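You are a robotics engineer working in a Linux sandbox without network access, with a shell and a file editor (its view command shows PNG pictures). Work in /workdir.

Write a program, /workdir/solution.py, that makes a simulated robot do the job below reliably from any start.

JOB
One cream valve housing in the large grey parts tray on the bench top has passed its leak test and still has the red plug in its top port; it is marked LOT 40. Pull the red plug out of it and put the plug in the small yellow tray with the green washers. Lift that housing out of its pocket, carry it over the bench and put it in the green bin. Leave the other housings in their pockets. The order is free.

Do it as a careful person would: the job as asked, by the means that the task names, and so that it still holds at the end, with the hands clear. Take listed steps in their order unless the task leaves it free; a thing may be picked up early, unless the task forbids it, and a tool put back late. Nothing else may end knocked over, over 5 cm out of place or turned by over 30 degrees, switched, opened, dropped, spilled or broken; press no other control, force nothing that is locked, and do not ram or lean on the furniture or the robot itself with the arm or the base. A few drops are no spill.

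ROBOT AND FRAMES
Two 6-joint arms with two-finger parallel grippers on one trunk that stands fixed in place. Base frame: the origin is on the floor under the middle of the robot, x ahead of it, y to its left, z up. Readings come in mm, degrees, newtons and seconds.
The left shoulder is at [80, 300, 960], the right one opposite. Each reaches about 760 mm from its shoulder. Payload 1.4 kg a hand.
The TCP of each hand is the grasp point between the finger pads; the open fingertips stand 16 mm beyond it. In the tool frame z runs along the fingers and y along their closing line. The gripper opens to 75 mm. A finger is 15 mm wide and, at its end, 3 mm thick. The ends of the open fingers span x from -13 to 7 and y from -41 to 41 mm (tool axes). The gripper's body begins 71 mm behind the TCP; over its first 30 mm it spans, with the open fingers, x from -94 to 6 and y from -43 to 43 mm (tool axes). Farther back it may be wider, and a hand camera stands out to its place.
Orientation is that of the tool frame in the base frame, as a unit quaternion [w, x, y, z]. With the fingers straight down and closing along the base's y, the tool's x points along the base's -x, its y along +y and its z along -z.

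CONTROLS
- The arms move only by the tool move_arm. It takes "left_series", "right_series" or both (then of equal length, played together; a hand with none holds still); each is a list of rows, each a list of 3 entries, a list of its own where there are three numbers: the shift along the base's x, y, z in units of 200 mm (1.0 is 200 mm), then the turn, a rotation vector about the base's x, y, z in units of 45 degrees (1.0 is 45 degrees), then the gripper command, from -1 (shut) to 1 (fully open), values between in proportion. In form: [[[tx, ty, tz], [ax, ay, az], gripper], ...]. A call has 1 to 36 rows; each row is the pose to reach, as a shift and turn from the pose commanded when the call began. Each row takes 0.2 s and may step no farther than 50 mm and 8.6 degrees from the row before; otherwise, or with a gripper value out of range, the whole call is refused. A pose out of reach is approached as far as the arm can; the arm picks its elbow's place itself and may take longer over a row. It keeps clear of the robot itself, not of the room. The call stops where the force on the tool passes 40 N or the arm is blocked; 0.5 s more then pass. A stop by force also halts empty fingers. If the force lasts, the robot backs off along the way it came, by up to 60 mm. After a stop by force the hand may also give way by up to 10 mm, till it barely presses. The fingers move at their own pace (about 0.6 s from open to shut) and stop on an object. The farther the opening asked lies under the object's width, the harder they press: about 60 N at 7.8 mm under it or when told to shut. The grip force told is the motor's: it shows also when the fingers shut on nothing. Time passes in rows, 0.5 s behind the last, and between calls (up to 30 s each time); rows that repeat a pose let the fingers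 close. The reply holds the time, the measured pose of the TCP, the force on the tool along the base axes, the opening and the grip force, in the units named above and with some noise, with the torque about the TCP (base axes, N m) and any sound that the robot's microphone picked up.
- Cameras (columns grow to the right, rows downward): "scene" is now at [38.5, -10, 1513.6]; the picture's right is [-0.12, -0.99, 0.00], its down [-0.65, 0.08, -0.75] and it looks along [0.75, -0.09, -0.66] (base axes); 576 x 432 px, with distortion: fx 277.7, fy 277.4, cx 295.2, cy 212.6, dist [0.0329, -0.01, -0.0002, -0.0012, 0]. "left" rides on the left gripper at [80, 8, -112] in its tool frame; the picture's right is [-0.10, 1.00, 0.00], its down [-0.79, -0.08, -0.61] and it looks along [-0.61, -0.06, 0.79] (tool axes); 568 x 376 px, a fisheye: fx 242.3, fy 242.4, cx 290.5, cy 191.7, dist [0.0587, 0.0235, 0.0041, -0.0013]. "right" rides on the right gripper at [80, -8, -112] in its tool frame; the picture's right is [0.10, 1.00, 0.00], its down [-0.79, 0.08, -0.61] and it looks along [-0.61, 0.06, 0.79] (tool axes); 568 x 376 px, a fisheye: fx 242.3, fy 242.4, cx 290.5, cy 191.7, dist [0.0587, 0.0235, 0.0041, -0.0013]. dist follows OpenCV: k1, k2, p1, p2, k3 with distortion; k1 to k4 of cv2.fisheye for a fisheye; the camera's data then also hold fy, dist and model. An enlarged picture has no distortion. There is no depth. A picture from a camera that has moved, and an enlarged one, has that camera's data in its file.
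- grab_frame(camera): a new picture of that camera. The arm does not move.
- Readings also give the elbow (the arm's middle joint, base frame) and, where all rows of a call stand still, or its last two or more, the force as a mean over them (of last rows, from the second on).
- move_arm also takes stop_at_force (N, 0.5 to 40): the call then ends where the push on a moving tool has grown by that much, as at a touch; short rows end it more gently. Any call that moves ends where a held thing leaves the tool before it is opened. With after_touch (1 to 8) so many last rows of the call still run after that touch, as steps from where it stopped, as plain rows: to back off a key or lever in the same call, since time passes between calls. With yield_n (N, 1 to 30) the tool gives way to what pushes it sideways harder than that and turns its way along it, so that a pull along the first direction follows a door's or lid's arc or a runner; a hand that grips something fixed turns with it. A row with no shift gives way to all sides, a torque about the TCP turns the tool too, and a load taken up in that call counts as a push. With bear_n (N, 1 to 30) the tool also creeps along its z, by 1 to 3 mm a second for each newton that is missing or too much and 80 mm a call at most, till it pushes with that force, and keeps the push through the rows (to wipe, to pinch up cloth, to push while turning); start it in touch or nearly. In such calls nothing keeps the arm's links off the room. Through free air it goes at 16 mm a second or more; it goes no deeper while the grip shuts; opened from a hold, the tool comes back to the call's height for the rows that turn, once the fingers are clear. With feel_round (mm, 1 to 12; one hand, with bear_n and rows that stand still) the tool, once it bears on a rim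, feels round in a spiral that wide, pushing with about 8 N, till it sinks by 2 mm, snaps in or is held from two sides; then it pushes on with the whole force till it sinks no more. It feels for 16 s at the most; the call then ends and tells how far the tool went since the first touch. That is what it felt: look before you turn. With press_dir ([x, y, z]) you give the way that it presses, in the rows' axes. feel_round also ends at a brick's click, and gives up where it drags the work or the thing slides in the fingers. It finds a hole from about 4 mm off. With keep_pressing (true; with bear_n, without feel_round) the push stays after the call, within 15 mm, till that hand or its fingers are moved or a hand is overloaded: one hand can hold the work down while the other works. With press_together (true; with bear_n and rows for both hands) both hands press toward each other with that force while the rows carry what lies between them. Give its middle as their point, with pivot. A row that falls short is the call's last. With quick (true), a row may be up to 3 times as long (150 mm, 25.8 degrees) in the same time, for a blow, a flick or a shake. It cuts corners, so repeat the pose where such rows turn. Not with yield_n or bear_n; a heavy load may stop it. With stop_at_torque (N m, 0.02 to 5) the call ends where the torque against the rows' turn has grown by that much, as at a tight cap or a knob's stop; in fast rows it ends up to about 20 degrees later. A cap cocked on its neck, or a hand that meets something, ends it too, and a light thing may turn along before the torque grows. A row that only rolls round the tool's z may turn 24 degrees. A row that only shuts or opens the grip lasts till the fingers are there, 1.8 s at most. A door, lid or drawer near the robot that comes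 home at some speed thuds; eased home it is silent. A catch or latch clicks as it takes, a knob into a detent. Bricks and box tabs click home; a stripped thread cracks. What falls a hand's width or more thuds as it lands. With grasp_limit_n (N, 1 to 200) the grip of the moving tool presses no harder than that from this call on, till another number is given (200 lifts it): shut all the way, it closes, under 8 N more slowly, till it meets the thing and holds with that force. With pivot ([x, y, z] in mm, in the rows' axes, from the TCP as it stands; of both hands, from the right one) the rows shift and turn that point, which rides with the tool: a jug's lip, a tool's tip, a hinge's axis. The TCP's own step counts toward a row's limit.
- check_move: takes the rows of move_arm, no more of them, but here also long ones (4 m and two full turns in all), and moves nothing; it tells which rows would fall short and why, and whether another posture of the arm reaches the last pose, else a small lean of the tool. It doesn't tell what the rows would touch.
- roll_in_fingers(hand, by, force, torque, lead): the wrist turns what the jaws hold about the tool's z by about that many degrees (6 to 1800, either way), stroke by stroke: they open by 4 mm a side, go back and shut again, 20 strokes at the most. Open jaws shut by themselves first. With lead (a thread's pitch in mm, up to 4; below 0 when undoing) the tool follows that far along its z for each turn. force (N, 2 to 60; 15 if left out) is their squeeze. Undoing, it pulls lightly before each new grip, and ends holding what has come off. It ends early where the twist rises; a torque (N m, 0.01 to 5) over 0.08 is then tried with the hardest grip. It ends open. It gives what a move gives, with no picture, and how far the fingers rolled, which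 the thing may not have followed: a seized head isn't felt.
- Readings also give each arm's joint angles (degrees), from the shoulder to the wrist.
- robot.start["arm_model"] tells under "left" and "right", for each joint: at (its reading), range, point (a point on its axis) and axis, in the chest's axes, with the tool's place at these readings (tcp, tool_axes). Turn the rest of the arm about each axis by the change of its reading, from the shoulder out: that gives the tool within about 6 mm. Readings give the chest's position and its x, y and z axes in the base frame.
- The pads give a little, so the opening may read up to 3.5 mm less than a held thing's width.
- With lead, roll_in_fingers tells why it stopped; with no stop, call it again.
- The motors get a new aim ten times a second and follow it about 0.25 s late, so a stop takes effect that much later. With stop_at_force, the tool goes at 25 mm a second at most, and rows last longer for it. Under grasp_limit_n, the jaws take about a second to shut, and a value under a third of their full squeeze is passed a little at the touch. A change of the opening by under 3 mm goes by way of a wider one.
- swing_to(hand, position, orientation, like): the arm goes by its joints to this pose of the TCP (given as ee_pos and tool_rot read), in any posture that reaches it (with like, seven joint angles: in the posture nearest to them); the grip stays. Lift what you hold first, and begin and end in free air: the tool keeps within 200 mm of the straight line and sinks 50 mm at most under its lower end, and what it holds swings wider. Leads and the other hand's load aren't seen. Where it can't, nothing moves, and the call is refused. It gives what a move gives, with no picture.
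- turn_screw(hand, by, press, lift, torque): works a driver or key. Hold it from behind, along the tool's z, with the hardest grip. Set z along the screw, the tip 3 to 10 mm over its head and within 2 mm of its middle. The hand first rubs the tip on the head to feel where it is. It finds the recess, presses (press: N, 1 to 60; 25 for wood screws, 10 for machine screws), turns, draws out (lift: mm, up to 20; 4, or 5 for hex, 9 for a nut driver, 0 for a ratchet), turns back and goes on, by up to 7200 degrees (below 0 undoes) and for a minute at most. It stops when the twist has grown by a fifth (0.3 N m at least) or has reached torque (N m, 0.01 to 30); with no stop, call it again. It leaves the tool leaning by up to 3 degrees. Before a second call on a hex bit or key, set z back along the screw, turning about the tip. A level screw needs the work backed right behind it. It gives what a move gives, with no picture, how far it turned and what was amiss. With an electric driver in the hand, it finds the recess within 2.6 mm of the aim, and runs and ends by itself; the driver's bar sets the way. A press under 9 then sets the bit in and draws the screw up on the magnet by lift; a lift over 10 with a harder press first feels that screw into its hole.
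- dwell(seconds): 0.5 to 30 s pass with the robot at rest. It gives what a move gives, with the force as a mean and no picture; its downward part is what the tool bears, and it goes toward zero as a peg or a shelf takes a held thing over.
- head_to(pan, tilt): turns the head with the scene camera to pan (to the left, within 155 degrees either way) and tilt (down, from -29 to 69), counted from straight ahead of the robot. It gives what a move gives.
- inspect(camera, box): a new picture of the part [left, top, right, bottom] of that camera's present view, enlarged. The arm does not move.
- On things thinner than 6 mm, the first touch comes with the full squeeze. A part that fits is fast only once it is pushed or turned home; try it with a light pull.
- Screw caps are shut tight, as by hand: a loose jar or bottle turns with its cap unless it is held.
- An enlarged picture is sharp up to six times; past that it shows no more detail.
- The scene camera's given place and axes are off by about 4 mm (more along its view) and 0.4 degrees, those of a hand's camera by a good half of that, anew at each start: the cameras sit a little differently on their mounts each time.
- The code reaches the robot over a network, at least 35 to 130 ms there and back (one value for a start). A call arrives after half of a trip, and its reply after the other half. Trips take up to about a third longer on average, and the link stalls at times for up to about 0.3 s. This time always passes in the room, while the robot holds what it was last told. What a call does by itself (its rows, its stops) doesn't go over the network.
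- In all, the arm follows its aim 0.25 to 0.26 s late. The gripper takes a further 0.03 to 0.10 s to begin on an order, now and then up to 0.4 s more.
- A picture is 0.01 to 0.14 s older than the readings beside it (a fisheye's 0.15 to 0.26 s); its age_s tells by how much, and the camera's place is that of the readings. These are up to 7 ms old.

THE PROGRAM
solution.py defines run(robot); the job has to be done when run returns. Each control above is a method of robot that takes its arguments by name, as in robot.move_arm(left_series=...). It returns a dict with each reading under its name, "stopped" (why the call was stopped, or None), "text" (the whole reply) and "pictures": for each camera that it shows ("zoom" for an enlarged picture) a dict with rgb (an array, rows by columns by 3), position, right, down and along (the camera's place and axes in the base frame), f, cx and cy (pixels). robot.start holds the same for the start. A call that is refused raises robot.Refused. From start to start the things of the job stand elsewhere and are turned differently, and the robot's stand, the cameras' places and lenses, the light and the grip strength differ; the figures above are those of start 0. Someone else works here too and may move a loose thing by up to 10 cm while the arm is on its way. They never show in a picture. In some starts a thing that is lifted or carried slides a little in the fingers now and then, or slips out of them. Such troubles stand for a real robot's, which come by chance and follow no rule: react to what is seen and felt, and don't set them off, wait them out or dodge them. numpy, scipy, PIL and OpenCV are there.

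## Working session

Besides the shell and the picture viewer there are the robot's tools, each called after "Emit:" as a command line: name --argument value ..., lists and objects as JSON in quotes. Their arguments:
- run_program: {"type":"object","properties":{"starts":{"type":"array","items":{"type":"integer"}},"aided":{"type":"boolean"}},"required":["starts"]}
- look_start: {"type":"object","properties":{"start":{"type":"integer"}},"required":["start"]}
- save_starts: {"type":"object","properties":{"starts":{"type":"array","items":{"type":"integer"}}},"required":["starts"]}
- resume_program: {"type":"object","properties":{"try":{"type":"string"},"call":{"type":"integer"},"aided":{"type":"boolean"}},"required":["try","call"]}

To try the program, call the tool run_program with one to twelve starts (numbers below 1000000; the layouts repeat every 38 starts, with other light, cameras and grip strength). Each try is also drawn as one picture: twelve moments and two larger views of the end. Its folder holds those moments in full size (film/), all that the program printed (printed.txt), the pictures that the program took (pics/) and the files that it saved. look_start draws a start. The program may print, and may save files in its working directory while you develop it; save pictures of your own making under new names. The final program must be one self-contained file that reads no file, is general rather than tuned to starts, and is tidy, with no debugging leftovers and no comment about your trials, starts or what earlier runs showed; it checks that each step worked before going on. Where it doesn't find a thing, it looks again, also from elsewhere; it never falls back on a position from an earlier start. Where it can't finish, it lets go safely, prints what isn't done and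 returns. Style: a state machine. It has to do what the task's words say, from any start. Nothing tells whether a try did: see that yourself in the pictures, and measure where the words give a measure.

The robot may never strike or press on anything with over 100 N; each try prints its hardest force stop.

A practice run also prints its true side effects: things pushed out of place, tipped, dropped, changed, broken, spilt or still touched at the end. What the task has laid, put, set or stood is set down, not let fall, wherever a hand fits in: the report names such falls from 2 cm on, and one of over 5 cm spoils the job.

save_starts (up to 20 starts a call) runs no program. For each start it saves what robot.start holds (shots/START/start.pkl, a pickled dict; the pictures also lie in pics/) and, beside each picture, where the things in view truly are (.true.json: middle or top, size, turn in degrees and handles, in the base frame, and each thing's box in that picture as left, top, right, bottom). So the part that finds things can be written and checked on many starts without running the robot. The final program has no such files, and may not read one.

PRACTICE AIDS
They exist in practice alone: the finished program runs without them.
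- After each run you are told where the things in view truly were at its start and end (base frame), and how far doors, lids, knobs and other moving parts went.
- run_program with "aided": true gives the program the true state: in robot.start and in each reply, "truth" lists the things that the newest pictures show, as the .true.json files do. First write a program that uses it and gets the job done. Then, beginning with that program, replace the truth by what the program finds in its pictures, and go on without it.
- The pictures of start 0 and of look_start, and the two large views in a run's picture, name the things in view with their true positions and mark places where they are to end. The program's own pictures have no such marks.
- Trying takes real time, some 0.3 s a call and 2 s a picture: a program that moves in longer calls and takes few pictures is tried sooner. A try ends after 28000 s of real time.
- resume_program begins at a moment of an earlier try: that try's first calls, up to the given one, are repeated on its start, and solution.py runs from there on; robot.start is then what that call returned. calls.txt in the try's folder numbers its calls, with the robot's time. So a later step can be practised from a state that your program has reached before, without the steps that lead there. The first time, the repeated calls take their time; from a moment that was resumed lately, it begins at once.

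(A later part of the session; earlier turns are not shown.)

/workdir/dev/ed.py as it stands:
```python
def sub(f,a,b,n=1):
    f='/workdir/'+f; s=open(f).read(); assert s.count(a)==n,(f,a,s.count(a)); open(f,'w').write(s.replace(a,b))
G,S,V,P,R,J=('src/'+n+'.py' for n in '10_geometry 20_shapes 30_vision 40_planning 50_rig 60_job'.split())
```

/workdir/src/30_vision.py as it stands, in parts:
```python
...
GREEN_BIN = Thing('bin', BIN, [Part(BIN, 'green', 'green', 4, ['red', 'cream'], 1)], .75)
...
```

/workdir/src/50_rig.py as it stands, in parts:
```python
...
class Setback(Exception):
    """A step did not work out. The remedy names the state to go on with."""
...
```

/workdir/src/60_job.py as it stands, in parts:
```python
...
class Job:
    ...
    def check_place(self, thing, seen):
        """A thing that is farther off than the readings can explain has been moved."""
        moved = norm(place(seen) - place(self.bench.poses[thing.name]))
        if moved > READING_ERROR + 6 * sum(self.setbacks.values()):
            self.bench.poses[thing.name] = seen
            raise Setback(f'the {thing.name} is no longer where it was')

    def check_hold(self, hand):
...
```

```bash
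cd /workdir; cat src/30_vision.py
```

```text
# ------------------------------------------------------------------ vision

SHOULDER, REACH = (80, 300), 760


class Camera:
    """A camera's lens and pose."""

    def __init__(self, picture):
        self.pose = shift(picture['position'])
        axes = np.transpose([picture['right'], picture['down'], picture['along']])
        self.pose[:3, :3] = Rotation.from_matrix(axes).as_matrix()
        self.focal = np.array([picture['f'], picture.get('fy', picture['f'])], float)
        self.centre = np.array([picture['cx'], picture['cy']], float)
        self.fisheye = picture.get('model') == 'fisheye'
        self.dist = np.array(picture.get('dist', [0] * 5), float)
        self.size = np.array(picture['rgb'].shape[1::-1])

    def project(self, points):
        x, y, z = np.moveaxis(apply(inverse(self.pose), points), -1, 0)
        if self.fisheye:
            radius = np.maximum(np.hypot(x, y), 1e-9)
            angle = np.minimum(np.arctan2(radius, z), 1.7)
            gain = angle * np.polyval([*self.dist[::-1], 1], angle ** 2) / radius
            u, v = x * gain, y * gain
        else:
            k1, k2, p1, p2, k3 = self.dist
            x, y = np.array([x, y]) / np.maximum(z, 5)
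            square = np.minimum(x * x + y * y, 2.5)
            gain = np.polyval([k3, k2, k1, 1], square)
            u = x * gain + 2 * p1 * x * y + p2 * (square + 2 * x * x)
            v = y * gain + 2 * p2 * x * y + p1 * (square + 2 * y * y)
        return np.stack([u, v], -1) * self.focal + self.centre

    def rays(self, pixels):
        matrix = np.array([[self.focal[0], 0, self.centre[0]], [0, self.focal[1], self.centre[1]], [0, 0, 1]])
        undistort = cv2.fisheye.undistortPoints if self.fisheye else cv2.undistortPoints
        flat = undistort(np.array(pixels, float).reshape(-1, 1, 2), matrix, self.dist).reshape(-1, 2)
        return unit(np.c_[flat, np.ones(len(flat))]) @ self.pose[:3, :3].T

    def at_height(self, pixels, height):
        """The points at this height that the pixels show."""
        rays = self.rays(pixels)
        return place(self.pose) + rays * ((height - self.pose[2, 3]) / np.minimum(rays[:, 2], -1e-3))[:, None]

    def silhouette(self, pose, solid, scale=1.):
        mask = np.zeros(np.round(self.size[::-1] * scale).astype(int), np.uint8)
        for piece in solid.pieces:
            pixels = np.clip((self.project(apply(pose, piece)) + .5) * scale, -1e4, 1e4)
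            cv2.fillConvexPoly(mask, cv2.convexHull(pixels.astype(np.int32)), 1)
        return mask


def white_of(rgb):
    """The colour that grey things have in this picture."""
    pixels = rgb[::3, ::3].reshape(-1, 3).astype(float)
    pixels = pixels[(pixels.min(1) > 50) & (pixels.max(1) < 245)]
    tints, white = pixels / pixels.mean(1)[:, None], np.ones(3)
    for tolerance in (.15, .08, .05):
        near = np.abs(tints - white).max(1) < tolerance
        if near.any():
            white = np.median(tints[near], axis=0)
    return white


def filled(field):
    """A colour map with its holes, such as labels, painted over."""
    return np.maximum(field, ndimage.binary_erosion(ndimage.binary_fill_holes(field > .5), iterations=2))


class View(Camera):
    """A picture as maps from 0 to 1 of the colours of the job, and of what the robot hides."""

    def __init__(self, name, picture, white):
        super().__init__(picture)
        self.name = name
        image = cv2.GaussianBlur(picture['rgb'].astype(np.float32), (0, 0), .7)
        r, g, b = np.moveaxis(np.minimum(image / white, 255 / white.max()), -1, 0).astype(np.float32)
        top = np.maximum.reduce([r, g, b]) + 8
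        warm, redder = (np.minimum(r, g) - b) / top, (r - g) / top
        self.maps = {
            'red': ramp(redder, .2, .5) * ramp(warm, .25, .15),
            'green': filled(ramp((g - np.maximum(r, b)) / top, .03, .15)),
            'yellow': ramp(warm, .3, .5) * ramp(redder, -.02, .05) * ramp(redder, .35, .28),
            'yellowish': ramp(warm, .06, .26) * ramp(redder, .35, .28),
            'cream': ramp(warm, .02, .1) * ramp(warm, .5, .4) * ramp(abs(redder), .16, .1) * ramp(top, 45, 65),
            'dark': ramp(top, 95, 75) * ramp(1 - (np.minimum.reduce([r, g, b]) + 8) / top, .3, .2),
            'hidden': np.zeros_like(r)}

    def hide(self, pose, solid):
        self.maps['hidden'] = np.maximum(self.maps['hidden'], self.silhouette(pose, solid))

    def unknown(self, part):
        """Where something else may stand in front of this part."""
        return np.maximum.reduce([self.maps[name] for name in ('hidden', 'dark', *part.covers)])

    def mask(self, colour):
        return ((self.maps[colour] > .5) & (self.maps['hidden'] < .5)).astype(np.uint8)

    def area(self, pixel_count, point):
        """The area that so many pixels cover at the distance of a point."""
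        return pixel_count * (norm(point - place(self.pose)) / self.focal[0]) ** 2

    def blobs(self, colour, height, least, most=np.inf):
        """Patches of a colour within reach of a shoulder, largest first, as points at a height."""
        count, labels, stats, middles = cv2.connectedComponentsWithStats(self.mask(colour))
        if count < 2:
            return []
        middles = self.at_height(middles[1:], height)
        areas = self.area(stats[1:, cv2.CC_STAT_AREA], middles)
        near = norm(abs(middles[:, :2]) - SHOULDER) < REACH
        useful = (areas > least) & (areas < most) & near & (middles[:, 0] > 200)
        return [self.at_height(np.argwhere(labels == i + 1)[:, ::-1], height)
                for i in np.argsort(-areas) if useful[i]]

    def shows_inside(self, pose, block, colour, least):
        """Whether a patch of a colour lies in the mouth of a container and does not jut out of it."""
        rim = block.corners[block.corners[:, 2] == block.corners[:, 2].max()]
        mouth = self.silhouette(pose, Solid([np.vstack([rim, rim - Z]) * [.94, .94, 1]]))
        whole = self.silhouette(pose, Solid([block.corners + 12 * unit(block.corners)]))
        count, labels = cv2.connectedComponents(self.mask(colour))
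        sizes, inside, within = (np.bincount(labels[part > 0], minlength=count)[1:] for part in (labels, mouth, whole))
        return bool(((self.area(inside, place(pose)) > least) & (within > .9 * sizes)).any())


Part = namedtuple('Part', 'solid colour edge_colour spacing covers weight')
Thing = namedtuple('Thing', 'name solid parts least_quality least_visible', defaults=[.4])
Sighting = namedtuple('Sighting', 'pose quality')


def housing_thing(solid, plugged):
    parts = [Part(solid, 'cream', 'cream', 2, ['red'], 1)]
    return Thing('housing', solid, parts + [Part(SEATED_PLUG, 'red', 'red', .7, [], 3)] * plugged, .5)


POCKETED_HOUSING = housing_thing(POCKETED, True)
PLUGGED_HOUSING = housing_thing(HOUSING, True)
ANY_HOUSING = housing_thing(HOUSING, False)
RED_PLUG = Thing('plug', PLUG, [Part(PLUG, 'red', 'red', .6, [], 1)], .55)
YELLOW_TRAY = Thing('tray', TRAY, [Part(TRAY_BLOCK, 'yellow', 'yellowish', 2, ['red', 'green'], 1)], .7)
GREEN_BIN = Thing('bin', BIN, [Part(BIN, 'green', 'green', 4, ['red', 'cream'], 1)], .75)


def match(view, thing, guesses, slack, standing):
    """Slide each guess across the picture to where its silhouette covers the colour best."""
    middle = thing.solid.corners.mean(0)
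    distance = norm(apply(guesses[0], middle) - place(view.pose))
    per_mm = view.focal[0] / distance
    scale = min(1., 90 / (per_mm * norm(np.ptp(thing.solid.corners, axis=0))))
    margin = int(slack * per_mm * scale) + 1
    size = tuple(int(n) for n in np.round(view.size * scale))
    evidence = [np.pad(cv2.resize((2 * view.maps[part.colour] - 1) * (1 - view.unknown(part)), size,
                                  interpolation=cv2.INTER_AREA), margin) for part in thing.parts]
    results = []
    for guess in guesses:
        masks = [view.silhouette(guess, part.solid, scale) for part in thing.parts]
        rims = [cv2.dilate(mask, np.ones((9, 9))) for mask in masks]
        x, y, width, height = cv2.boundingRect(np.maximum.reduce(rims))
        if not width:
            continue
        score = sum(part.weight * cv2.matchTemplate(
            field[y:y + height + 2 * margin, x:x + width + 2 * margin],
            (2 * mask.astype(np.float32) - rim)[y:y + height, x:x + width], cv2.TM_CCORR)
            for part, field, mask, rim in zip(thing.parts, evidence, masks, rims))
        _, best, _, at = cv2.minMaxLoc(score)
        old = apply(guess, middle)
        pixel = view.project(old) + (np.array(at) - margin) / scale
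        new = view.at_height(pixel, old[2]) if standing else \
            place(view.pose) + view.rays(pixel) * norm(old - place(view.pose))
        results.append((best, shift(new[0] - old) @ guess))
    return [pose for _, pose in sorted(results, key=lambda result: -result[0])]


def profiles(field, pixels, normals, length, border):
    """Samples of a map along each normal, as windows of seven pixels."""
    steps = np.arange(-length - 3, length + 4)
    u, v = np.moveaxis(pixels[:, None] + normals[:, None] * steps[:, None], -1, 0).astype(np.float32)
    samples = cv2.remap(field, u, v, cv2.INTER_LINEAR, borderValue=border)
    return np.lib.stride_tricks.sliding_window_view(samples, 7, axis=1)


def measure(view, thing, part, pose, reach):
    """Outline points and normals in the thing's frame; for each, how far out the colour ends,
    how clear that edge is, and whether nothing may stand in front of it."""
    eye = apply(inverse(pose), place(view.pose))
    points, normals = part.solid.outline(eye, part.spacing)
    if part is not thing.parts[0]:
        free = thing.solid.depth(eye, points + .7 * normals - eye) > 1
        points, normals = points[free], normals[free]
    if not len(points):
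        return points, normals, np.zeros(0), np.zeros(0), np.zeros(0, bool)
    pixels = view.project(apply(pose, points))
    outward = (view.project(apply(pose, points + .2 * normals)) - pixels) / .2
    length = int(np.clip(reach * np.median(norm(outward)), 3, 150))
    colour, hidden, unknown = (profiles(field, pixels, unit(outward), length, border) for field, border in (
        (view.maps[part.edge_colour], 0), (view.maps['hidden'], 1), (view.unknown(part), 1)))

    steps, rows = np.arange(-length, length + 1), np.arange(len(points))
    drops = colour[..., :3].mean(-1) - colour[..., 4:].mean(-1)
    best = np.argmax(drops * (1 - .5 * (steps / length) ** 2), axis=1)
    window = colour[rows, best]
    high, low = window[:, :3].max(1)[:, None], window[:, 4:].min(1)[:, None]
    offsets = steps[best] - 3.5 + ramp(window, low, np.maximum(high, low + .1)).sum(1)
    offsets /= np.maximum(norm(outward), 1e-3)
    doubtful = (hidden[rows, best].max(1) > .5) | ((unknown[rows, best].max(1) > .5) & (offsets < -1.5))
    clearness = ramp(drops[rows, best], .25, .6) * ~doubtful
    return points, normals, offsets, clearness, unknown[:, length].max(1) < .5


def fit(view, thing, expected, spread):
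    """Refine a pose by its outline. Spread is the doubt about the expected pose, along the thing's axes."""
    pose, stiffness = expected, 1 / np.asarray(spread, float) ** 2
    for reach in (10, 7, 5, 4, 3, 2, 2):
        found = [measure(view, thing, part, pose, reach) for part in thing.parts]
        points, normals, offsets, clearness, visible = (np.concatenate(column) for column in zip(*found))
        slopes = np.c_[normals, np.radians(np.cross(points, normals))]
        drift, step, noise = step_between(inverse(pose) @ expected, np.eye(4)), np.zeros(6), max(reach / 4, .5)
        for _ in range(4):
            trust = clearness / (1 + ((offsets - slopes @ step) / noise) ** 2) / (3 * noise) ** 2
            step = np.linalg.solve(slopes.T @ (slopes * trust[:, None]) + np.diag(stiffness),
                                   slopes.T @ (trust * offsets) - stiffness * drift)
        pose = pose @ stepped(np.eye(4), step)
    agreeing = (clearness > .3) & (abs(offsets - slopes @ step) < 2)
    return Sighting(pose, agreeing.sum() / max((visible | agreeing).sum(), thing.least_visible * len(visible), 1))


def locate(view, thing, guesses, slack, spread, standing=False, tries=3, loyalty=0):
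    """The pose of a thing near any of the guesses, or None. Loyalty is the quality that
    a sighting has to gain for each degree that it is turned from the first guess."""
    def merit(sighting):
        return sighting.quality - loyalty * norm(step_between(guesses[0], sighting.pose)[3:])

    guesses = np.reshape(guesses, (-1, 4, 4))
    starts = [*match(view, thing, guesses, slack, standing)[:tries], guesses[0]]
    sightings = [fit(view, thing, start, spread) for start in starts]
    restarts = match(view, thing, [max(sightings, key=merit).pose], slack / 2, standing)
    sightings += [fit(view, thing, start, spread) for start in restarts]
    sightings = [sighting for sighting in sightings if sighting.quality > thing.least_quality]
    return max(sightings, key=merit).pose if sightings else None
```

```bash
cd /workdir; cat src/40_planning.py; cat mk.sh
```

```text
# ------------------------------------------------------------------ planning

RANDOM = np.random.default_rng(0)
ARM_WIDTH = 165


class Linkage:
    """An arm with a base yaw, three parallel pitch joints and two wrist axes that meet."""

    def __init__(self, model, chest):
        used = norm(np.array(model['axis'], float)) > .5
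        self.home = np.array(model['at'], float)[used]
        self.limits = np.array(model['range'], float)[used]
        self.axes = unit(np.array(model['axis'], float)[used])
        self.points = np.array(model['point'], float)[used] + chest
        self.tool = shift(np.add(model['tcp'], chest))
        self.tool[:3, :3] = Rotation.from_matrix(np.transpose(model['tool_axes'])).as_matrix()

        square = np.r_[self.home[:4], self.limits[4].mean(), self.home[5]]
        links = np.array(self.links(square))
        self.axes = np.einsum('nij,nj->ni', links[:, :3, :3], self.axes)
        self.points = np.array([apply(link, point) for link, point in zip(links, self.points)])
        self.home, self.tool = square, links[-1] @ self.tool
        self.wrist = self.points[5] + self.axes[5] * ((self.points[4] - self.points[5]) @ self.axes[5])

    def links(self, joints):
        moves = (shift(point) @ turn(axis, joints[..., i] - self.home[i]) @ shift(-point)
                 for i, (axis, point) in enumerate(zip(self.axes, self.points)))
        return list(itertools.accumulate(moves, np.matmul))

    def pose(self, joints):
        return self.links(joints)[-1] @ self.tool

    def bones(self, poses):
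        """Points from the elbow to the wrist, for these tool poses."""
        links = self.links(self.joints(poses)[0])
        forearm = apply(links[2], np.linspace(self.points[2], self.points[3], 6))
        return np.concatenate([forearm, apply(links[4], self.wrist[None])], -2)

    def joints(self, poses):
        """Joint angles for tool poses, and how much room they leave to the limits (about mm)."""
        def level(v):
            return (v - self.points[0]) @ (X + 1j * Y)

        def upright(v):
            return v @ (Z + 1j * np.cross(self.axes[1], Z))

        move = poses @ inverse(self.tool)
        yaw = np.angle(level(apply(move, self.wrist)) / level(self.wrist), deg=True)
        move = shift(self.points[0]) @ turn(Z, -yaw) @ shift(-self.points[0]) @ move
        basis = np.array([self.axes[3], self.axes[4], np.cross(self.axes[3], self.axes[4])])
        turns = Rotation.from_matrix((basis @ move[..., :3, :3] @ basis.T).reshape(-1, 3, 3))
        pitch, swing, roll = turns.as_euler('XYZ', degrees=True).T.reshape((3,) + yaw.shape)

        upper, fore = upright(np.diff(self.points[1:4], axis=0))
        reach = upright(apply(move, self.wrist) - self.points[1])
        reach = reach - upright(self.wrist - self.points[3]) * np.exp(1j * np.radians(pitch))
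        bend = np.arccos(np.clip((abs(reach) ** 2 - abs(upper) ** 2 - abs(fore) ** 2)
                                 / (2 * abs(upper * fore)), -1, 1)) - np.angle(fore / upper)
        shoulder, elbow = np.angle(reach / (upper + fore * np.exp(1j * bend)), deg=True), np.degrees(bend)
        joints = self.home + np.stack([yaw * self.axes[0, 2], shoulder, elbow, pitch - shoulder - elbow,
                                       swing, roll * (basis[2] @ self.axes[5])], -1)
        middle, half = self.limits.mean(1), np.ptp(self.limits, axis=1) / 2
        joints = (joints - middle + 180) % 360 - 180 + middle
        room = 2.5 * (half - abs(joints - middle)).min(-1)
        return joints, np.minimum(room, abs(upper) + abs(fore) - abs(reach))


def across(hand, poses):
    """The level axis about which a hand at these poses leans farther away from its shoulder."""
    return np.cross(unit((place(poses) - hand.linkage.points[0]) * (X + Y)), Z)


def elbow_room(hand, poses, other, other_poses):
    """How far the two arms are from getting in each other's way, on the scale of the other gaps."""
    one, two = hand.linkage.bones(poses), other.linkage.bones(other_poses)
    return 2.5 * (norm(one[..., None, :] - two[..., None, :, :]).min((-1, -2)) - ARM_WIDTH)


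def clearance(poses, points, obstacles, cap=60):
    """For each pose, the least gap between the points that ride on it and the (pose, solid) obstacles."""
    cloud = apply(poses.reshape(-1, 4, 4), points).reshape(-1, 3).T.astype(np.float32, order='C')
    gaps = np.full(cloud.shape[1], float(cap))
    for pose, solid in obstacles:
        corners = apply(pose, solid.corners)
        near = np.flatnonzero(cloud[2] < corners[:, 2].max() + cap)
        low, high = corners.min(0)[:, None] - cap, corners.max(0)[:, None] + cap
        near = near[((cloud[:, near] > low) & (cloud[:, near] < high)).all(0)]
        gaps[near] = np.minimum(gaps[near], solid.gap(apply(inverse(pose), cloud[:, near].T)))
    return gaps.reshape(poses.shape[:-2] + (-1,)).min(-1)


def search(rough, fine, bounds, rounds=7, count=140):
    """The parameters within bounds that score best; the cheap score picks those worth the dear one."""
    low, high = np.array(bounds, float).T
    trials = RANDOM.uniform(low, high, (60 * count, len(low)))
    best, scores = trials[:0], np.zeros(0)
    for stage in range(rounds):
        trials = trials[np.argsort(-rough(trials), kind='stable')[:count * (1 if stage else 3)]]
        best, scores = np.vstack([best, trials]), np.r_[scores, fine(trials)]
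        order = np.argsort(-scores)[:count // 8]
        best, scores = best[order], scores[order]
        scatter = (high - low) * .1 * .7 ** stage * RANDOM.normal(size=(2 * count, len(low)))
        trials = np.clip(RANDOM.choice(best, 2 * count) + scatter, low, high)
    return best[0], scores[0]


Grasp = namedtuple('Grasp', 'pose opening widths')
TUBE = Grasp(shift([-54, 0, 17]) @ aim(0, 68), 75, (30, 48))
STEEP_TUBE = Grasp(shift([-56, 0, 20]) @ aim(0, 30), 70, (30, 48))
TOWER = Grasp(shift([59, 0, 33]) @ aim(180, 30), 64, (22, 50))
TABS = [Grasp(PLUG_SEAT @ turn(Z, side) @ shift([0, 2, -.5]) @ aim(90, lean) @ shift([-7, 0, -16]), 20, (1.5, 6))
        for lean in (50, 25) for side in (0, 180)]
TAKEOVERS = {'left': [TUBE, TOWER], 'right': [TOWER, STEEP_TUBE]}

# Where a thing that lies anyhow can be held: across the site's y, up to slide away along its x.
Site = namedtuple('Site', 'pose opening widths slide round')
SITES = {
    'housing': [Site(shift([-57, 0, 18]), 64, (30, 48), 7, True),
                Site(shift([60, 0, 3]) @ turn(Y, 90), 64, (22, 50), 28, False),
                *(Site(shift([-50, side, -28]) @ turn(X, 90), 38, (12, 32), 12, False) for side in span(17))],
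    'plug': [Site(shift([0, 0, -3.5]) @ turn(Y, 90), 50, (15, 33), 0, True),
             Site(turn(X, 90), 50, (15, 33), 0, False)]}

Plan = namedtuple('Plan', 'quality hand grasp stations')


def rate_approach(hand, opening, paths, obstacles):
    """How well a hand reaches and clears paths that run from afar to a grasp and then up."""
    solid = hand.solid(opening)
    tips, body = solid.skin(5), solid.skin(26)
    tips, body = tips[tips[:, 2] > -25], body[body[:, 2] < -25]
    entry = np.array([paths[1], blend(paths[1], paths[2], .6), paths[2]])
    return np.min([hand.room(paths).min(0) / 3, clearance(entry, tips, obstacles, 9).min(0),
                   clearance(paths[:3], body, obstacles, 20).min(0) / 2], axis=0)


def plan_site(hand, site, pose, obstacles, needs):
    """The best way for a hand onto one site of a thing. It leaves the other hand room for each need,
    which is a choice of (pose, solid) places. These and the stations are in the thing's frame."""
    def grasps(x, askew):
        slide, roll, yaw, pitch, flip, shallow = x[:, :6].T
        return site.pose @ shift(np.outer(slide, X)) @ turn(X, roll * (site.round or askew)) \
            @ turn(Z, yaw * askew) @ turn(Y, pitch) @ turn(Z, 180 * flip.round()) @ back(shallow)

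    def paths(x):
        grasp = pose @ grasps(x, True)
        far = stepped(grasp @ back(45), np.c_[np.zeros((len(x), 3)), across(hand, grasp) * x[:, 6:]]) @ back(60)
        return np.array([far, grasp @ back(45), grasp, shift(Z * 45) @ grasp])

    def cost(x):
        return (abs(x[:, 1]) * (not site.round) + abs(x[:, 2])) / 10 + x[:, 5] / 5 + x[:, 6] / 30

    def rough(x):
        path = paths(x)
        return np.minimum(hand.room(path).min(0) / 3, 9) - cost(x) / 2 - 20 * ramp(tilt_of(path[2]), 115, 85)

    def fine(x):
        held, skin = grasps(x, False), hand.solid(site.widths[1]).skin(16)
        rooms = [np.max([clearance(held, skin, [choice], 20) for choice in need], axis=0) for need in needs]
        ratings = [np.maximum(room / 2 + 4, 1) for room in rooms]
        return np.min([rate_approach(hand, site.opening, paths(x), obstacles), *ratings], axis=0) - cost(x)

    bounds = [span(site.slide), span(180 if site.round else 30), span(30), span(180), (0, 1), (0, 12), (0, 35)]
    best, quality = search(rough, fine, bounds, count=100)
    grasp = Grasp(grasps(best[None], False)[0], site.opening, site.widths)
    return Plan(quality, hand, grasp, inverse(pose) @ paths(best[None])[:3, 0])


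def plan_holding(holder, region, obstacles, cost, strains=(np.eye(4),), helper=None, stations=()):
    """A pose in a region for a held thing, within reach also when strained and clear all round,
    where a helping hand reaches its stations as well. Returns the pose and its quality."""
    grip = inverse(holder.held)
    skin = apply(grip, holder.skin(26))

    def poses(x):
        return shift(x[:, :3]) @ attitude(aim(x[:, 3], x[:, 4]) @ turn(Z, x[:, 5]) @ holder.held)

    def rough(x, gaps=()):
        pose = poses(x)
        rooms = [holder.room(pose @ strain @ grip) for strain in strains] + [helper.room(pose @ s) for s in stations]
        return np.minimum(np.min([*rooms, *gaps], axis=0), 50) - cost(pose)

    def fine(x):
        pose = poses(x)
        return rough(x, [clearance(pose, skin, obstacles), clearance(pose @ strains[-1], skin, obstacles) + 20,
                         *(clearance(pose @ s, helper.solid(40).skin(26), obstacles) for s in stations[:2]),
                         *(elbow_room(holder, pose @ grip, helper, pose @ s) for s in stations[:2])])

    best, quality = search(rough, fine, [*region, span(110), (10, 120), span(120)], rounds=9, count=120)
    return poses(best[None])[0], quality


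def plan_descent(hand, other, container, target, obstacles):
    """Hand poses, in the container's frame, from above it down to where the load touches its floor.
    Returns them and their quality."""
    grip, load = inverse(hand.held), hand.load.solid
    obstacles = [(target, container.walls), *obstacles, *other.obstacles()]
    skin, bare = hand.skin(16), hand.solid().skin(26)

    def paths(x, shares):
        lie = turn(Z, x[:, 2]) @ turn(Y, x[:, 3]) @ turn(X, x[:, 4] + x[:, 8])
        low = target @ shift(np.c_[x[:, :2], container.floor - load.bottom(lie)]) @ lie @ grip
        rise = np.c_[x[:, 5:7], np.full(len(x), container.entry), across(hand, low) * x[:, 7:8]]
        return stepped(low, np.multiply.outer(shares, rise))

    def cost(x):
        top = paths(x, 1.)
        sight = apply(inverse(top @ hand.mount), apply(target, Z * container.height))
        aside = np.maximum(np.degrees(np.arctan2(abs(sight[:, :2]), sight[:, 2:])) - (40, 24), 0)
        return abs(x[:, 3:5]).sum(1) / 16 + norm(x[:, :2]) / 25 + norm(x[:, 5:8]) / 80 + aside.sum(1) / 4 \
            + 4 * (x[:, 8] != 0) + norm(step_between(hand.pose, top)[:, 3:]) / 60

    def rough(x):
        return np.minimum(hand.room(paths(x, [1, 0])).min(0), 30) - cost(x)

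    def fine(x):
        poses = paths(x, [1, .75, .5, .25, 0])
        return np.min([clearance(poses, skin, obstacles, 30), clearance(poses, bare, [(target, BENCH)], 30),
                       elbow_room(hand, poses, other, other.pose), hand.room(poses)], axis=(0, 1)) - cost(x)

    plans = []
    for side in (0, 90, -90, 180):
        if tilt_of(turn(X, side) @ grip) > 100 - container.tilt and not any(quality > 8 for _, quality in plans):
            plans += [search(rough, fine, [*map(span, container.leeway), headings, *[span(container.tilt)] * 2,
                                           span(100), span(100), (-10, 40), (side, side)], rounds=9, count=100)
                      for headings in container.headings]
    if not plans:
        return None, -np.inf
    best, quality = max(plans, key=lambda plan: plan[1])
    return inverse(target) @ paths(best[None], [1, .65, .3, 0])[:, 0], quality
#!/bin/bash
cd /workdir; cat src/*.py > solution.py; [ "$1" = final ] || cat dev/trace.py $1 >> solution.py; python3 -m py_compile solution.py; rm -rf __pycache__
```

```bash
cd /workdir; cat > solution.py <<'E'
def run(robot):
    s = robot.start
    print(s['time'], s['right_ee_pos'], s['right_tool_rot'], s['right_grip_width'], s['right_gripper_force'])
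    for i in range(8):
        r = robot.grab_frame(camera='scene' if i % 2 == 0 else 'right')
        print(r.get('time'), r.get('right_grip_width'), [(x['centre'], x['yaw'], x['tilt']) for x in r.get('truth', []) if x['name'] == 'valve housing' and x['centre'][1] < 300])
E
```

```text
(no output)
```

Emit:
resume_program --try "027_start22" --call 139 --aided true

```text
start 22: the program ran to its end; ended at 153 s after 8 calls; force stops 0; side effects: housing plugged on the floor; picture: runs/028_start22/film.png
truly, at the start (base frame, mm): valve housing middle [526.0, 213.0, 960.0], turned 0.0 degrees; red port plug middle [521.0, 213.0, 993.0], turned 0.0 degrees; yellow small parts tray middle [521.0, 14.0, 912.0], turned -172.0 degrees; green parts bin middle [505.0, -199.0, 962.0], turned 168.0 degrees; valve housing middle [526.0, 423.0, 960.0], turned 0.0 degrees; parts tray middle [575.0, 370.0, 911.0], turned 90.0 degrees; top spares drawer middle [567.0, -313.0, 762.0], slid to 0.0 (shut 0.0, open 400.0); fibre sealing washer middle [489.0, 33.0, 905.0], turned -172.0 degrees; valve housing middle [526.0, 528.0, 960.0], turned 0.0 degrees; top tool drawer middle [567.0, 132.0, 762.0], slid to 0.0 (shut 0.0, open 400.0); fibre sealing washer middle [524.0, 22.0, 905.0], turned -172.0 degrees; fibre sealing washer middle [549.0, 36.0, 908.0], turned -172.0 degrees; fibre sealing washer middle [493.0, -7.0, 908.0], turned -172.0 degrees; fibre sealing washer middle [553.0, -3.0, 905.0], turned -172.0 degrees; second spares drawer middle [561.0, -313.0, 589.0], slid to 0.0 (shut 0.0, open 400.0); rubber stamp middle [700.0, -335.0, 939.0], turned -90.0 degrees
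truly, at the end (base frame, mm): valve housing middle [718.0, -1095.0, 98.0], turned -75.0 degrees; red port plug middle [536.0, 13.0, 920.0], turned -89.0 degrees; yellow small parts tray middle [521.0, 14.0, 912.0], turned -172.0 degrees; green parts bin middle [505.0, -199.0, 962.0], turned 168.0 degrees; rubber stamp middle [700.0, -335.0, 939.0], turned -90.0 degrees; valve housing middle [526.0, 528.0, 960.0], turned 0.0 degrees; valve housing middle [526.0, 423.0, 960.0], turned 0.0 degrees; ink pad middle [745.0, -470.0, 908.0], turned -90.0 degrees; top spares drawer middle [567.0, -313.0, 762.0], slid to 0.0 (shut 0.0, open 400.0); parts tray middle [575.0, 370.0, 911.0], turned 90.0 degrees; test record card middle [812.0, -325.0, 901.0], turned -88.0 degrees; parts scale tare button middle [739.0, -180.0, 919.0], slid to -0.0 (shut 0.0, open 2.0)
truly, parts that move: top spares drawer slides from 0 (shut) to 400 (open) mm: 0 at the start, 0 to 0 on the way, 0 at the end; top tool drawer slides from 0 (shut) to 400 (open) mm: 0 at the start, 0 to 0 on the way, 0 at the end; second spares drawer slides from 0 (shut) to 400 (open) mm: 0 at the start, 0 to 0 on the way, 0 at the end; second tool drawer slides from 0 (shut) to 400 (open) mm: 0 at the start, 0 to 0 on the way, 0 at the end; parts scale tare button slides from 0 (shut) to 2 (open) mm: -0 at the start, -0 to -0 on the way, -0 at the end
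152.2 [463.3, -428.6, 1053.4] [0.28, 0.063, 0.957, -0.028] 5.1 0.0
None None [([530.0, -630.0, 867.0], -147.0, 116)]
None None [([539.0, -674.0, 722.0], -144.0, 80)]
None None [([546.0, -717.0, 527.0], -151.0, 52)]
None None [([553.0, -762.0, 265.0], -171.0, 49)]
None None [([577.0, -827.0, 129.0], 150.0, 71)]
None None [([614.0, -903.0, 180.0], 135.0, 101)]
None None [([654.0, -983.0, 184.0], 139.0, 105)]
None None [([693.0, -1052.0, 143.0], -76.0, 63)]
```

```bash
cd /workdir; python3 - <<'E'
exec(open('/workdir/dev/ed.py').read())
sub(J, '''        """A thing that is farther off than the readings can explain has been moved."""
''', '''        """A thing that is farther off than the readings can explain has been moved. That calls for
        a new survey, except for the bin: clearing the view would take the housing near the bench's end."""
''')
sub(J, '''            raise Setback(f'the {thing.name} is no longer where it was')
''', '''            raise Setback(f'the {thing.name} is no longer where it was', 'decide' if thing is GREEN_BIN else 'recover')
''')
E
cat dev/moved.py; ./mk.sh dev/moved.py; wc -l solution.py
```

```text
# ---- DEV: pretend that things were moved after they were seen
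_decide = Job.decide
_RM = np.random.default_rng()
def _decide2(self):
    state = _decide(self); b = self.bench
    name = {'pick_housing': 'housing', 'stow_plug': 'tray', 'stow_housing': 'bin'}.get(state)
    if name and name not in _S.setdefault('faked', set()):
        _S['faked'].add(name); a = _RM.uniform(0, 6.283); d = _RM.uniform(40, 100)
        T = shift([d * np.cos(a), d * np.sin(a), 0]); _say('   FAKE', name, place(T))
        if name == 'housing':
            b.pocket = T @ b.pocket; b.neighbours = [(T @ p, s) for p, s in b.neighbours]; b.parts_tray = [(T @ p, s) for p, s in b.parts_tray]
        b.poses[name] = T @ b.poses[name] @ turn(Z, 0 if name == 'housing' else _RM.uniform(-15, 15))
    return state
Job.decide = _decide2
1572 solution.py
```

Emit:
run_program --starts '[22,23,24,25]' --aided true

```text
start 22: the program ran to its end; ended at 239 s after 229 calls; force stops 0; side effects: none; picture: runs/029_start22/film.png
truly, at the start (base frame, mm): valve housing middle [526.0, 213.0, 960.0], turned 0.0 degrees; red port plug middle [521.0, 213.0, 993.0], turned 0.0 degrees; yellow small parts tray middle [521.0, 14.0, 912.0], turned -172.0 degrees; green parts bin middle [505.0, -199.0, 962.0], turned 168.0 degrees; valve housing middle [526.0, 423.0, 960.0], turned 0.0 degrees; parts tray middle [575.0, 370.0, 911.0], turned 90.0 degrees; top spares drawer middle [567.0, -313.0, 762.0], slid to 0.0 (shut 0.0, open 400.0); fibre sealing washer middle [489.0, 33.0, 905.0], turned -172.0 degrees; valve housing middle [526.0, 528.0, 960.0], turned 0.0 degrees; top tool drawer middle [567.0, 132.0, 762.0], slid to 0.0 (shut 0.0, open 400.0); fibre sealing washer middle [524.0, 22.0, 905.0], turned -172.0 degrees; fibre sealing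 washer middle [549.0, 36.0, 908.0], turned -172.0 degrees; fibre sealing washer middle [493.0, -7.0, 908.0], turned -172.0 degrees; fibre sealing washer middle [553.0, -3.0, 905.0], turned -172.0 degrees; second spares drawer middle [561.0, -313.0, 589.0], slid to 0.0 (shut 0.0, open 400.0); rubber stamp middle [700.0, -335.0, 939.0], turned -90.0 degrees
truly, at the end (base frame, mm): valve housing middle [521.0, -189.0, 955.0], turned -104.0 degrees; red port plug middle [511.0, 8.0, 919.0], turned -111.0 degrees; yellow small parts tray middle [521.0, 14.0, 912.0], turned -172.0 degrees; green parts bin middle [505.0, -199.0, 962.0], turned 168.0 degrees; valve housing middle [526.0, 528.0, 960.0], turned 0.0 degrees; valve housing middle [526.0, 423.0, 960.0], turned 0.0 degrees; parts tray middle [575.0, 370.0, 911.0], turned 90.0 degrees
truly, parts that move: top spares drawer slides from 0 (shut) to 400 (open) mm: 0 at the start, 0 to 0 on the way, 0 at the end; top tool drawer slides from 0 (shut) to 400 (open) mm: 0 at the start, 0 to 0 on the way, 0 at the end; second spares drawer slides from 0 (shut) to 400 (open) mm: 0 at the start, 0 to 0 on the way, 0 at the end; second tool drawer slides from 0 (shut) to 400 (open) mm: 0 at the start, 0 to 0 on the way, 0 at the end; parts scale tare button slides from 0 (shut) to 2 (open) mm: -0 at the start, -0 to -0 on the way, -0 at the end
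pick_housing: the housing is no longer where it was
stow_plug: the tray is no longer where it was
hand_over: the right hand is held back
stow_housing: the right camera does not find the bin
Done: plug in the tray, housing in the bin

start 23: the program ran to its end; ended at 210 s after 195 calls; force stops 0; side effects: none; picture: runs/029_start23/film.png
truly, at the start (base frame, mm): valve housing middle [576.0, 162.0, 960.0], turned 0.0 degrees; red port plug middle [571.0, 162.0, 993.0], turned 0.0 degrees; yellow small parts tray middle [607.0, -89.0, 912.0], turned -123.0 degrees; green parts bin middle [580.0, -312.0, 962.0], turned 5.0 degrees; valve housing middle [576.0, 372.0, 960.0], turned 0.0 degrees; parts tray middle [625.0, 320.0, 911.0], turned 90.0 degrees; valve housing middle [576.0, 477.0, 960.0], turned 0.0 degrees; top tool drawer middle [617.0, 82.0, 762.0], slid to 0.0 (shut 0.0, open 400.0); fibre sealing washer middle [572.0, -101.0, 905.0], turned -123.0 degrees; top spares drawer middle [617.0, -363.0, 762.0], slid to 0.0 (shut 0.0, open 400.0); fibre sealing washer middle [605.0, -123.0, 908.0], turned -123.0 degrees; fibre sealing washer middle [602.0, -81.0, 905.0], turned -123.0 degrees; fibre sealing washer middle [609.0, -53.0, 908.0], turned -123.0 degrees; fibre sealing washer middle [641.0, -75.0, 905.0], turned -123.0 degrees; second tool drawer middle [611.0, 82.0, 589.0], slid to 0.0 (shut 0.0, open 400.0); second spares drawer middle [611.0, -363.0, 589.0], slid to 0.0 (shut 0.0, open 400.0)
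truly, at the end (base frame, mm): valve housing middle [588.0, -308.0, 955.0], turned -123.0 degrees; red port plug middle [604.0, -99.0, 919.0], turned -70.0 degrees; yellow small parts tray middle [607.0, -89.0, 912.0], turned -123.0 degrees; green parts bin middle [579.0, -312.0, 962.0], turned 5.0 degrees; valve housing middle [576.0, 478.0, 960.0], turned 0.0 degrees; valve housing middle [575.0, 373.0, 960.0], turned 0.0 degrees; parts tray middle [624.0, 320.0, 911.0], turned 90.0 degrees
truly, parts that move: top tool drawer slides from 0 (shut) to 400 (open) mm: 0 at the start, 0 to 0 on the way, 0 at the end; top spares drawer slides from 0 (shut) to 400 (open) mm: 0 at the start, 0 to 0 on the way, 0 at the end; second tool drawer slides from 0 (shut) to 400 (open) mm: 0 at the start, 0 to 0 on the way, 0 at the end; second spares drawer slides from 0 (shut) to 400 (open) mm: 0 at the start, 0 to 0 on the way, 0 at the end; parts scale tare button slides from 0 (shut) to 2 (open) mm: -0 at the start, -0 to -0 on the way, -0 at the end
pick_housing: the left camera does not find the housing
stow_plug: the right camera does not find the tray
Done: plug in the tray, housing in the bin

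start 24: the program ran to its end; ended at 180 s after 172 calls; force stops 0; side effects: none; picture: runs/029_start24/film.png
truly, at the start (base frame, mm): valve housing middle [526.0, 213.0, 960.0], turned 0.0 degrees; red port plug middle [521.0, 213.0, 993.0], turned 0.0 degrees; yellow small parts tray middle [453.0, 29.0, 912.0], turned -51.0 degrees; green parts bin middle [514.0, -252.0, 962.0], turned -6.0 degrees; valve housing middle [526.0, 423.0, 960.0], turned 0.0 degrees; fibre sealing washer middle [450.0, 66.0, 905.0], turned -51.0 degrees; parts tray middle [575.0, 370.0, 911.0], turned 90.0 degrees; fibre sealing washer middle [416.0, 43.0, 905.0], turned -51.0 degrees; fibre sealing washer middle [419.0, 42.0, 908.0], turned -51.0 degrees; top spares drawer middle [567.0, -313.0, 762.0], slid to 0.0 (shut 0.0, open 400.0); fibre sealing washer middle [444.0, 27.0, 905.0], turned -51.0 degrees; valve housing middle [526.0, 528.0, 960.0], turned 0.0 degrees; top tool drawer middle [567.0, 132.0, 762.0], slid to 0.0 (shut 0.0, open 400.0); fibre sealing washer middle [485.0, 17.0, 908.0], turned -51.0 degrees; fibre sealing washer middle [454.0, -8.0, 905.0], turned -51.0 degrees; second spares drawer middle [561.0, -313.0, 589.0], slid to 0.0 (shut 0.0, open 400.0)
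truly, at the end (base frame, mm): valve housing middle [516.0, -250.0, 955.0], turned -100.0 degrees; red port plug middle [446.0, 28.0, 920.0], turned -55.0 degrees; yellow small parts tray middle [453.0, 29.0, 912.0], turned -51.0 degrees; green parts bin middle [514.0, -252.0, 962.0], turned -6.0 degrees; valve housing middle [526.0, 528.0, 960.0], turned 0.0 degrees; valve housing middle [525.0, 423.0, 960.0], turned 0.0 degrees; parts tray middle [574.0, 370.0, 911.0], turned 90.0 degrees
truly, parts that move: top spares drawer slides from 0 (shut) to 400 (open) mm: 0 at the start, 0 to 0 on the way, 0 at the end; top tool drawer slides from 0 (shut) to 400 (open) mm: 0 at the start, 0 to 0 on the way, 0 at the end; second spares drawer slides from 0 (shut) to 400 (open) mm: 0 at the start, 0 to 0 on the way, 0 at the end; second tool drawer slides from 0 (shut) to 400 (open) mm: 0 at the start, 0 to 0 on the way, 0 at the end; parts scale tare button slides from 0 (shut) to 2 (open) mm: -0 at the start, -0 to -0 on the way, -0 at the end
pick_housing: the housing is no longer where it was
stow_housing: the bin is no longer where it was
Done: plug in the tray, housing in the bin

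start 25: the program ran to its end; ended at 186 s after 177 calls; force stops 0; side effects: none; picture: runs/029_start25/film.png
truly, at the start (base frame, mm): valve housing middle [576.0, 163.0, 960.0], turned 0.0 degrees; red port plug middle [571.0, 163.0, 993.0], turned 0.0 degrees; yellow small parts tray middle [586.0, 5.0, 912.0], turned 149.0 degrees; green parts bin middle [575.0, -238.0, 962.0], turned -114.0 degrees; valve housing middle [576.0, 373.0, 960.0], turned 0.0 degrees; parts tray middle [625.0, 320.0, 911.0], turned 90.0 degrees; valve housing middle [576.0, 478.0, 960.0], turned 0.0 degrees; fibre sealing washer middle [573.0, 40.0, 905.0], turned 149.0 degrees; fibre sealing washer middle [552.0, 6.0, 908.0], turned 149.0 degrees; top tool drawer middle [617.0, 82.0, 762.0], slid to 0.0 (shut 0.0, open 400.0); top spares drawer middle [617.0, -363.0, 762.0], slid to 0.0 (shut 0.0, open 400.0); fibre sealing washer middle [594.0, 10.0, 905.0], turned 149.0 degrees; fibre sealing washer middle [622.0, 4.0, 908.0], turned 149.0 degrees; fibre sealing washer middle [601.0, -29.0, 905.0], turned 149.0 degrees; second tool drawer middle [611.0, 82.0, 589.0], slid to 0.0 (shut 0.0, open 400.0); second spares drawer middle [611.0, -363.0, 589.0], slid to 0.0 (shut 0.0, open 400.0)
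truly, at the end (base frame, mm): valve housing middle [585.0, -242.0, 955.0], turned 157.0 degrees; red port plug middle [593.0, 7.0, 919.0], turned -79.0 degrees; yellow small parts tray middle [586.0, 5.0, 912.0], turned 149.0 degrees; green parts bin middle [575.0, -238.0, 962.0], turned -114.0 degrees; valve housing middle [575.0, 478.0, 960.0], turned 0.0 degrees; valve housing middle [575.0, 373.0, 960.0], turned 0.0 degrees; parts tray middle [624.0, 320.0, 911.0], turned 90.0 degrees
truly, parts that move: top tool drawer slides from 0 (shut) to 400 (open) mm: 0 at the start, 0 to 0 on the way, 0 at the end; top spares drawer slides from 0 (shut) to 400 (open) mm: 0 at the start, 0 to 0 on the way, 0 at the end; second tool drawer slides from 0 (shut) to 400 (open) mm: 0 at the start, 0 to 0 on the way, 0 at the end; second spares drawer slides from 0 (shut) to 400 (open) mm: 0 at the start, 0 to 0 on the way, 0 at the end; parts scale tare button slides from 0 (shut) to 2 (open) mm: -0 at the start, -0 to -0 on the way, -0 at the end
stow_plug: the tray is no longer where it was
stow_housing: the bin is no longer where it was
Done: plug in the tray, housing in the bin
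```

```bash
cd /workdir; awk '/STATE hand_over/{f=1} f{print} /STATE stow_housing/{if(f)exit}' runs/029_start22/trace.txt | cut -c1-190
```

```text
123  121.1 STATE hand_over
125  123.1   see left housing OK [481,272,1008][0,1,0] [0.67, 0.75, 0.52, 0.61] 0.76 d [-1, 1, 1, -1, -1, 0] ([485.0, 272.0, 997.0], -1.0, 7)
125  123.1   held left [-54,2,20][174,67,174] 37.2
126  127.3   travel left [536,213,1073][48,26,110] [1, 1, 0, -2, 3, -2]
126  127.3   meet right 44.7 [59,0,33][0,30,180]
127  131.5   travel right [509,35,1116][-48,22,-121] [-6, -2, -3, 0, 1, 0]
129  132.6   see right housing OK [565,150,1041][-72,4,47] [0.95, 0.76, 0.96, 0.87] 0.96 d [-1, -17, -14, -2, 5, 2] ([569.0, 166.0, 1045.0], -70.0, 43)
132  135.2   see right housing OK [572,162,1033][-69,5,40] [0.97, 0.95, 0.89, 0.89] 0.97 d [8, 12, -8, -2, 7, 4] ([569.0, 166.0, 1045.0], -70.0, 43)
141  143.7   see right housing OK [571,162,1042][-68,7,40] [0.94, 0.95, 0.95, 0.9] 0.95 d [-2, 0, 8, 2, 1, 1] ([569.0, 167.0, 1045.0], -70.0, 43)
142  145.1    TEXT ["right hand out of reach, approached as far as the arm can: row 2 (row 2: the arm can't take that pose from this posture; short by 8.0 mm and 0.0 degrees)"]
143  145.8    TEXT ["right hand out of reach, approached as far as the arm can: row 1 (row 1: the arm can't take that pose from this posture; short by 5.0 mm and 0.0 degrees)"]
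144  147.4 SETBACK in settle the right hand is held back
144  147.4 STATE recover
145  148.2    TEXT ["right hand out of reach, approached as far as the arm can: row 1 (row 1: the arm can't take that pose from this posture; short by 7.0 mm and 1.0 degrees)"]
145  148.2 STATE survey
146  151.9   travel left [463,268,1036][178,67,175] [1, -1, 1, 3, 2, 0]
147  156.1   travel right [290,-490,1130][165,50,180] [4, 1, 4, 0, 0, 1]
149  156.1   see scene tray OK [522,14,892][8,0,0] [1.0, 1.0, 1.0, 1.0] 1.0 d [1, 3, -8, 0, 0, 8] ([521.0, 14.0, 912.0], -172.0, 0)
151  156.1   see scene bin OK [512,-199,889][169,0,0] [0.99, 0.82, 0.99, 0.21] 0.99 d [2, 9, -11, 0, 0, 169] ([505.0, -199.0, 962.0], 168.0, 0)
153  156.1   stowed? plug True
153  156.1 STATE hand_over
155  158.0   see left housing FAIL [513,266,1014][2,2,2] [0.36, 0.5, 0.51, 0.25] 0.51 d [-4, -2, -1, 0, 0, 0] ([520.0, 267.0, 1000.0], 2.0, 13)
157  159.4   see left housing FAIL [513,266,1014][2,1,2] [0.43, 0.44, 0.5, 0.23] 0.5 d [-4, -2, -1, 0, 0, 0] ([520.0, 267.0, 1000.0], 2.0, 13)
159  160.9   see left housing OK [518,265,1014][2,2,-8] [0.69, 0.59, 0.56, 0.37] 0.76 d [0, -3, -2, -11, 0, 1] ([520.0, 267.0, 1000.0], 2.0, 13)
159  160.9   held left [-55,1,21][152,64,150] 36.7
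160  165.3   travel left [471,218,1067][60,19,108] [-1, -1, 1, -2, 3, -1]
160  165.3   meet right 45.0 [59,0,33][0,30,180]
161  169.7   travel right [493,36,1106][-35,26,-124] [-3, -4, -2, 0, 1, 0]
163  170.9   see right housing OK [516,176,1027][-57,10,48] [0.93, 0.92, 0.93, 0.91] 0.93 d [6, -4, -18, 1, 2, 3] ([514.0, 180.0, 1034.0], -56.0, 48)
166  173.3   see right housing OK [518,175,1027][-56,11,48] [0.92, 0.89, 0.9, 0.88] 0.92 d [2, 0, 0, 2, 0, 1] ([514.0, 180.0, 1034.0], -56.0, 48)
170  176.9   see right housing OK [518,177,1027][-56,11,49] [0.95, 0.92, 0.93, 0.95] 0.96 d [0, 2, 0, 0, 0, 0] ([514.0, 180.0, 1034.0], -56.0, 48)
171  178.9   settle right [-0.3 -0.2 -0.9  0.3  0.3  0.3] room 46
172  180.1   grip right 0 31.2 [535,112,1037][-30,30,-122]
173  181.3   grip left 75 74.9 [473,217,1075][58,21,108]
175  186.4   travel left [290,490,1130][-165,50,-180] [-2, 0, -2, 0, -1, -1]
177  187.5   see right housing OK [518,178,1023][-55,12,48] [0.91, 0.9, 0.91, 0.59] 0.93 d [-1, 1, -2, 0, 0, 1] ([512.0, 179.0, 1030.0], -56.0, 47)
177  187.5   held right [59,1,35][0,29,-180] 31.2
177  187.5    FAKE bin [11.2 42.   0. ]
177  187.5 STATE stow_housing
```

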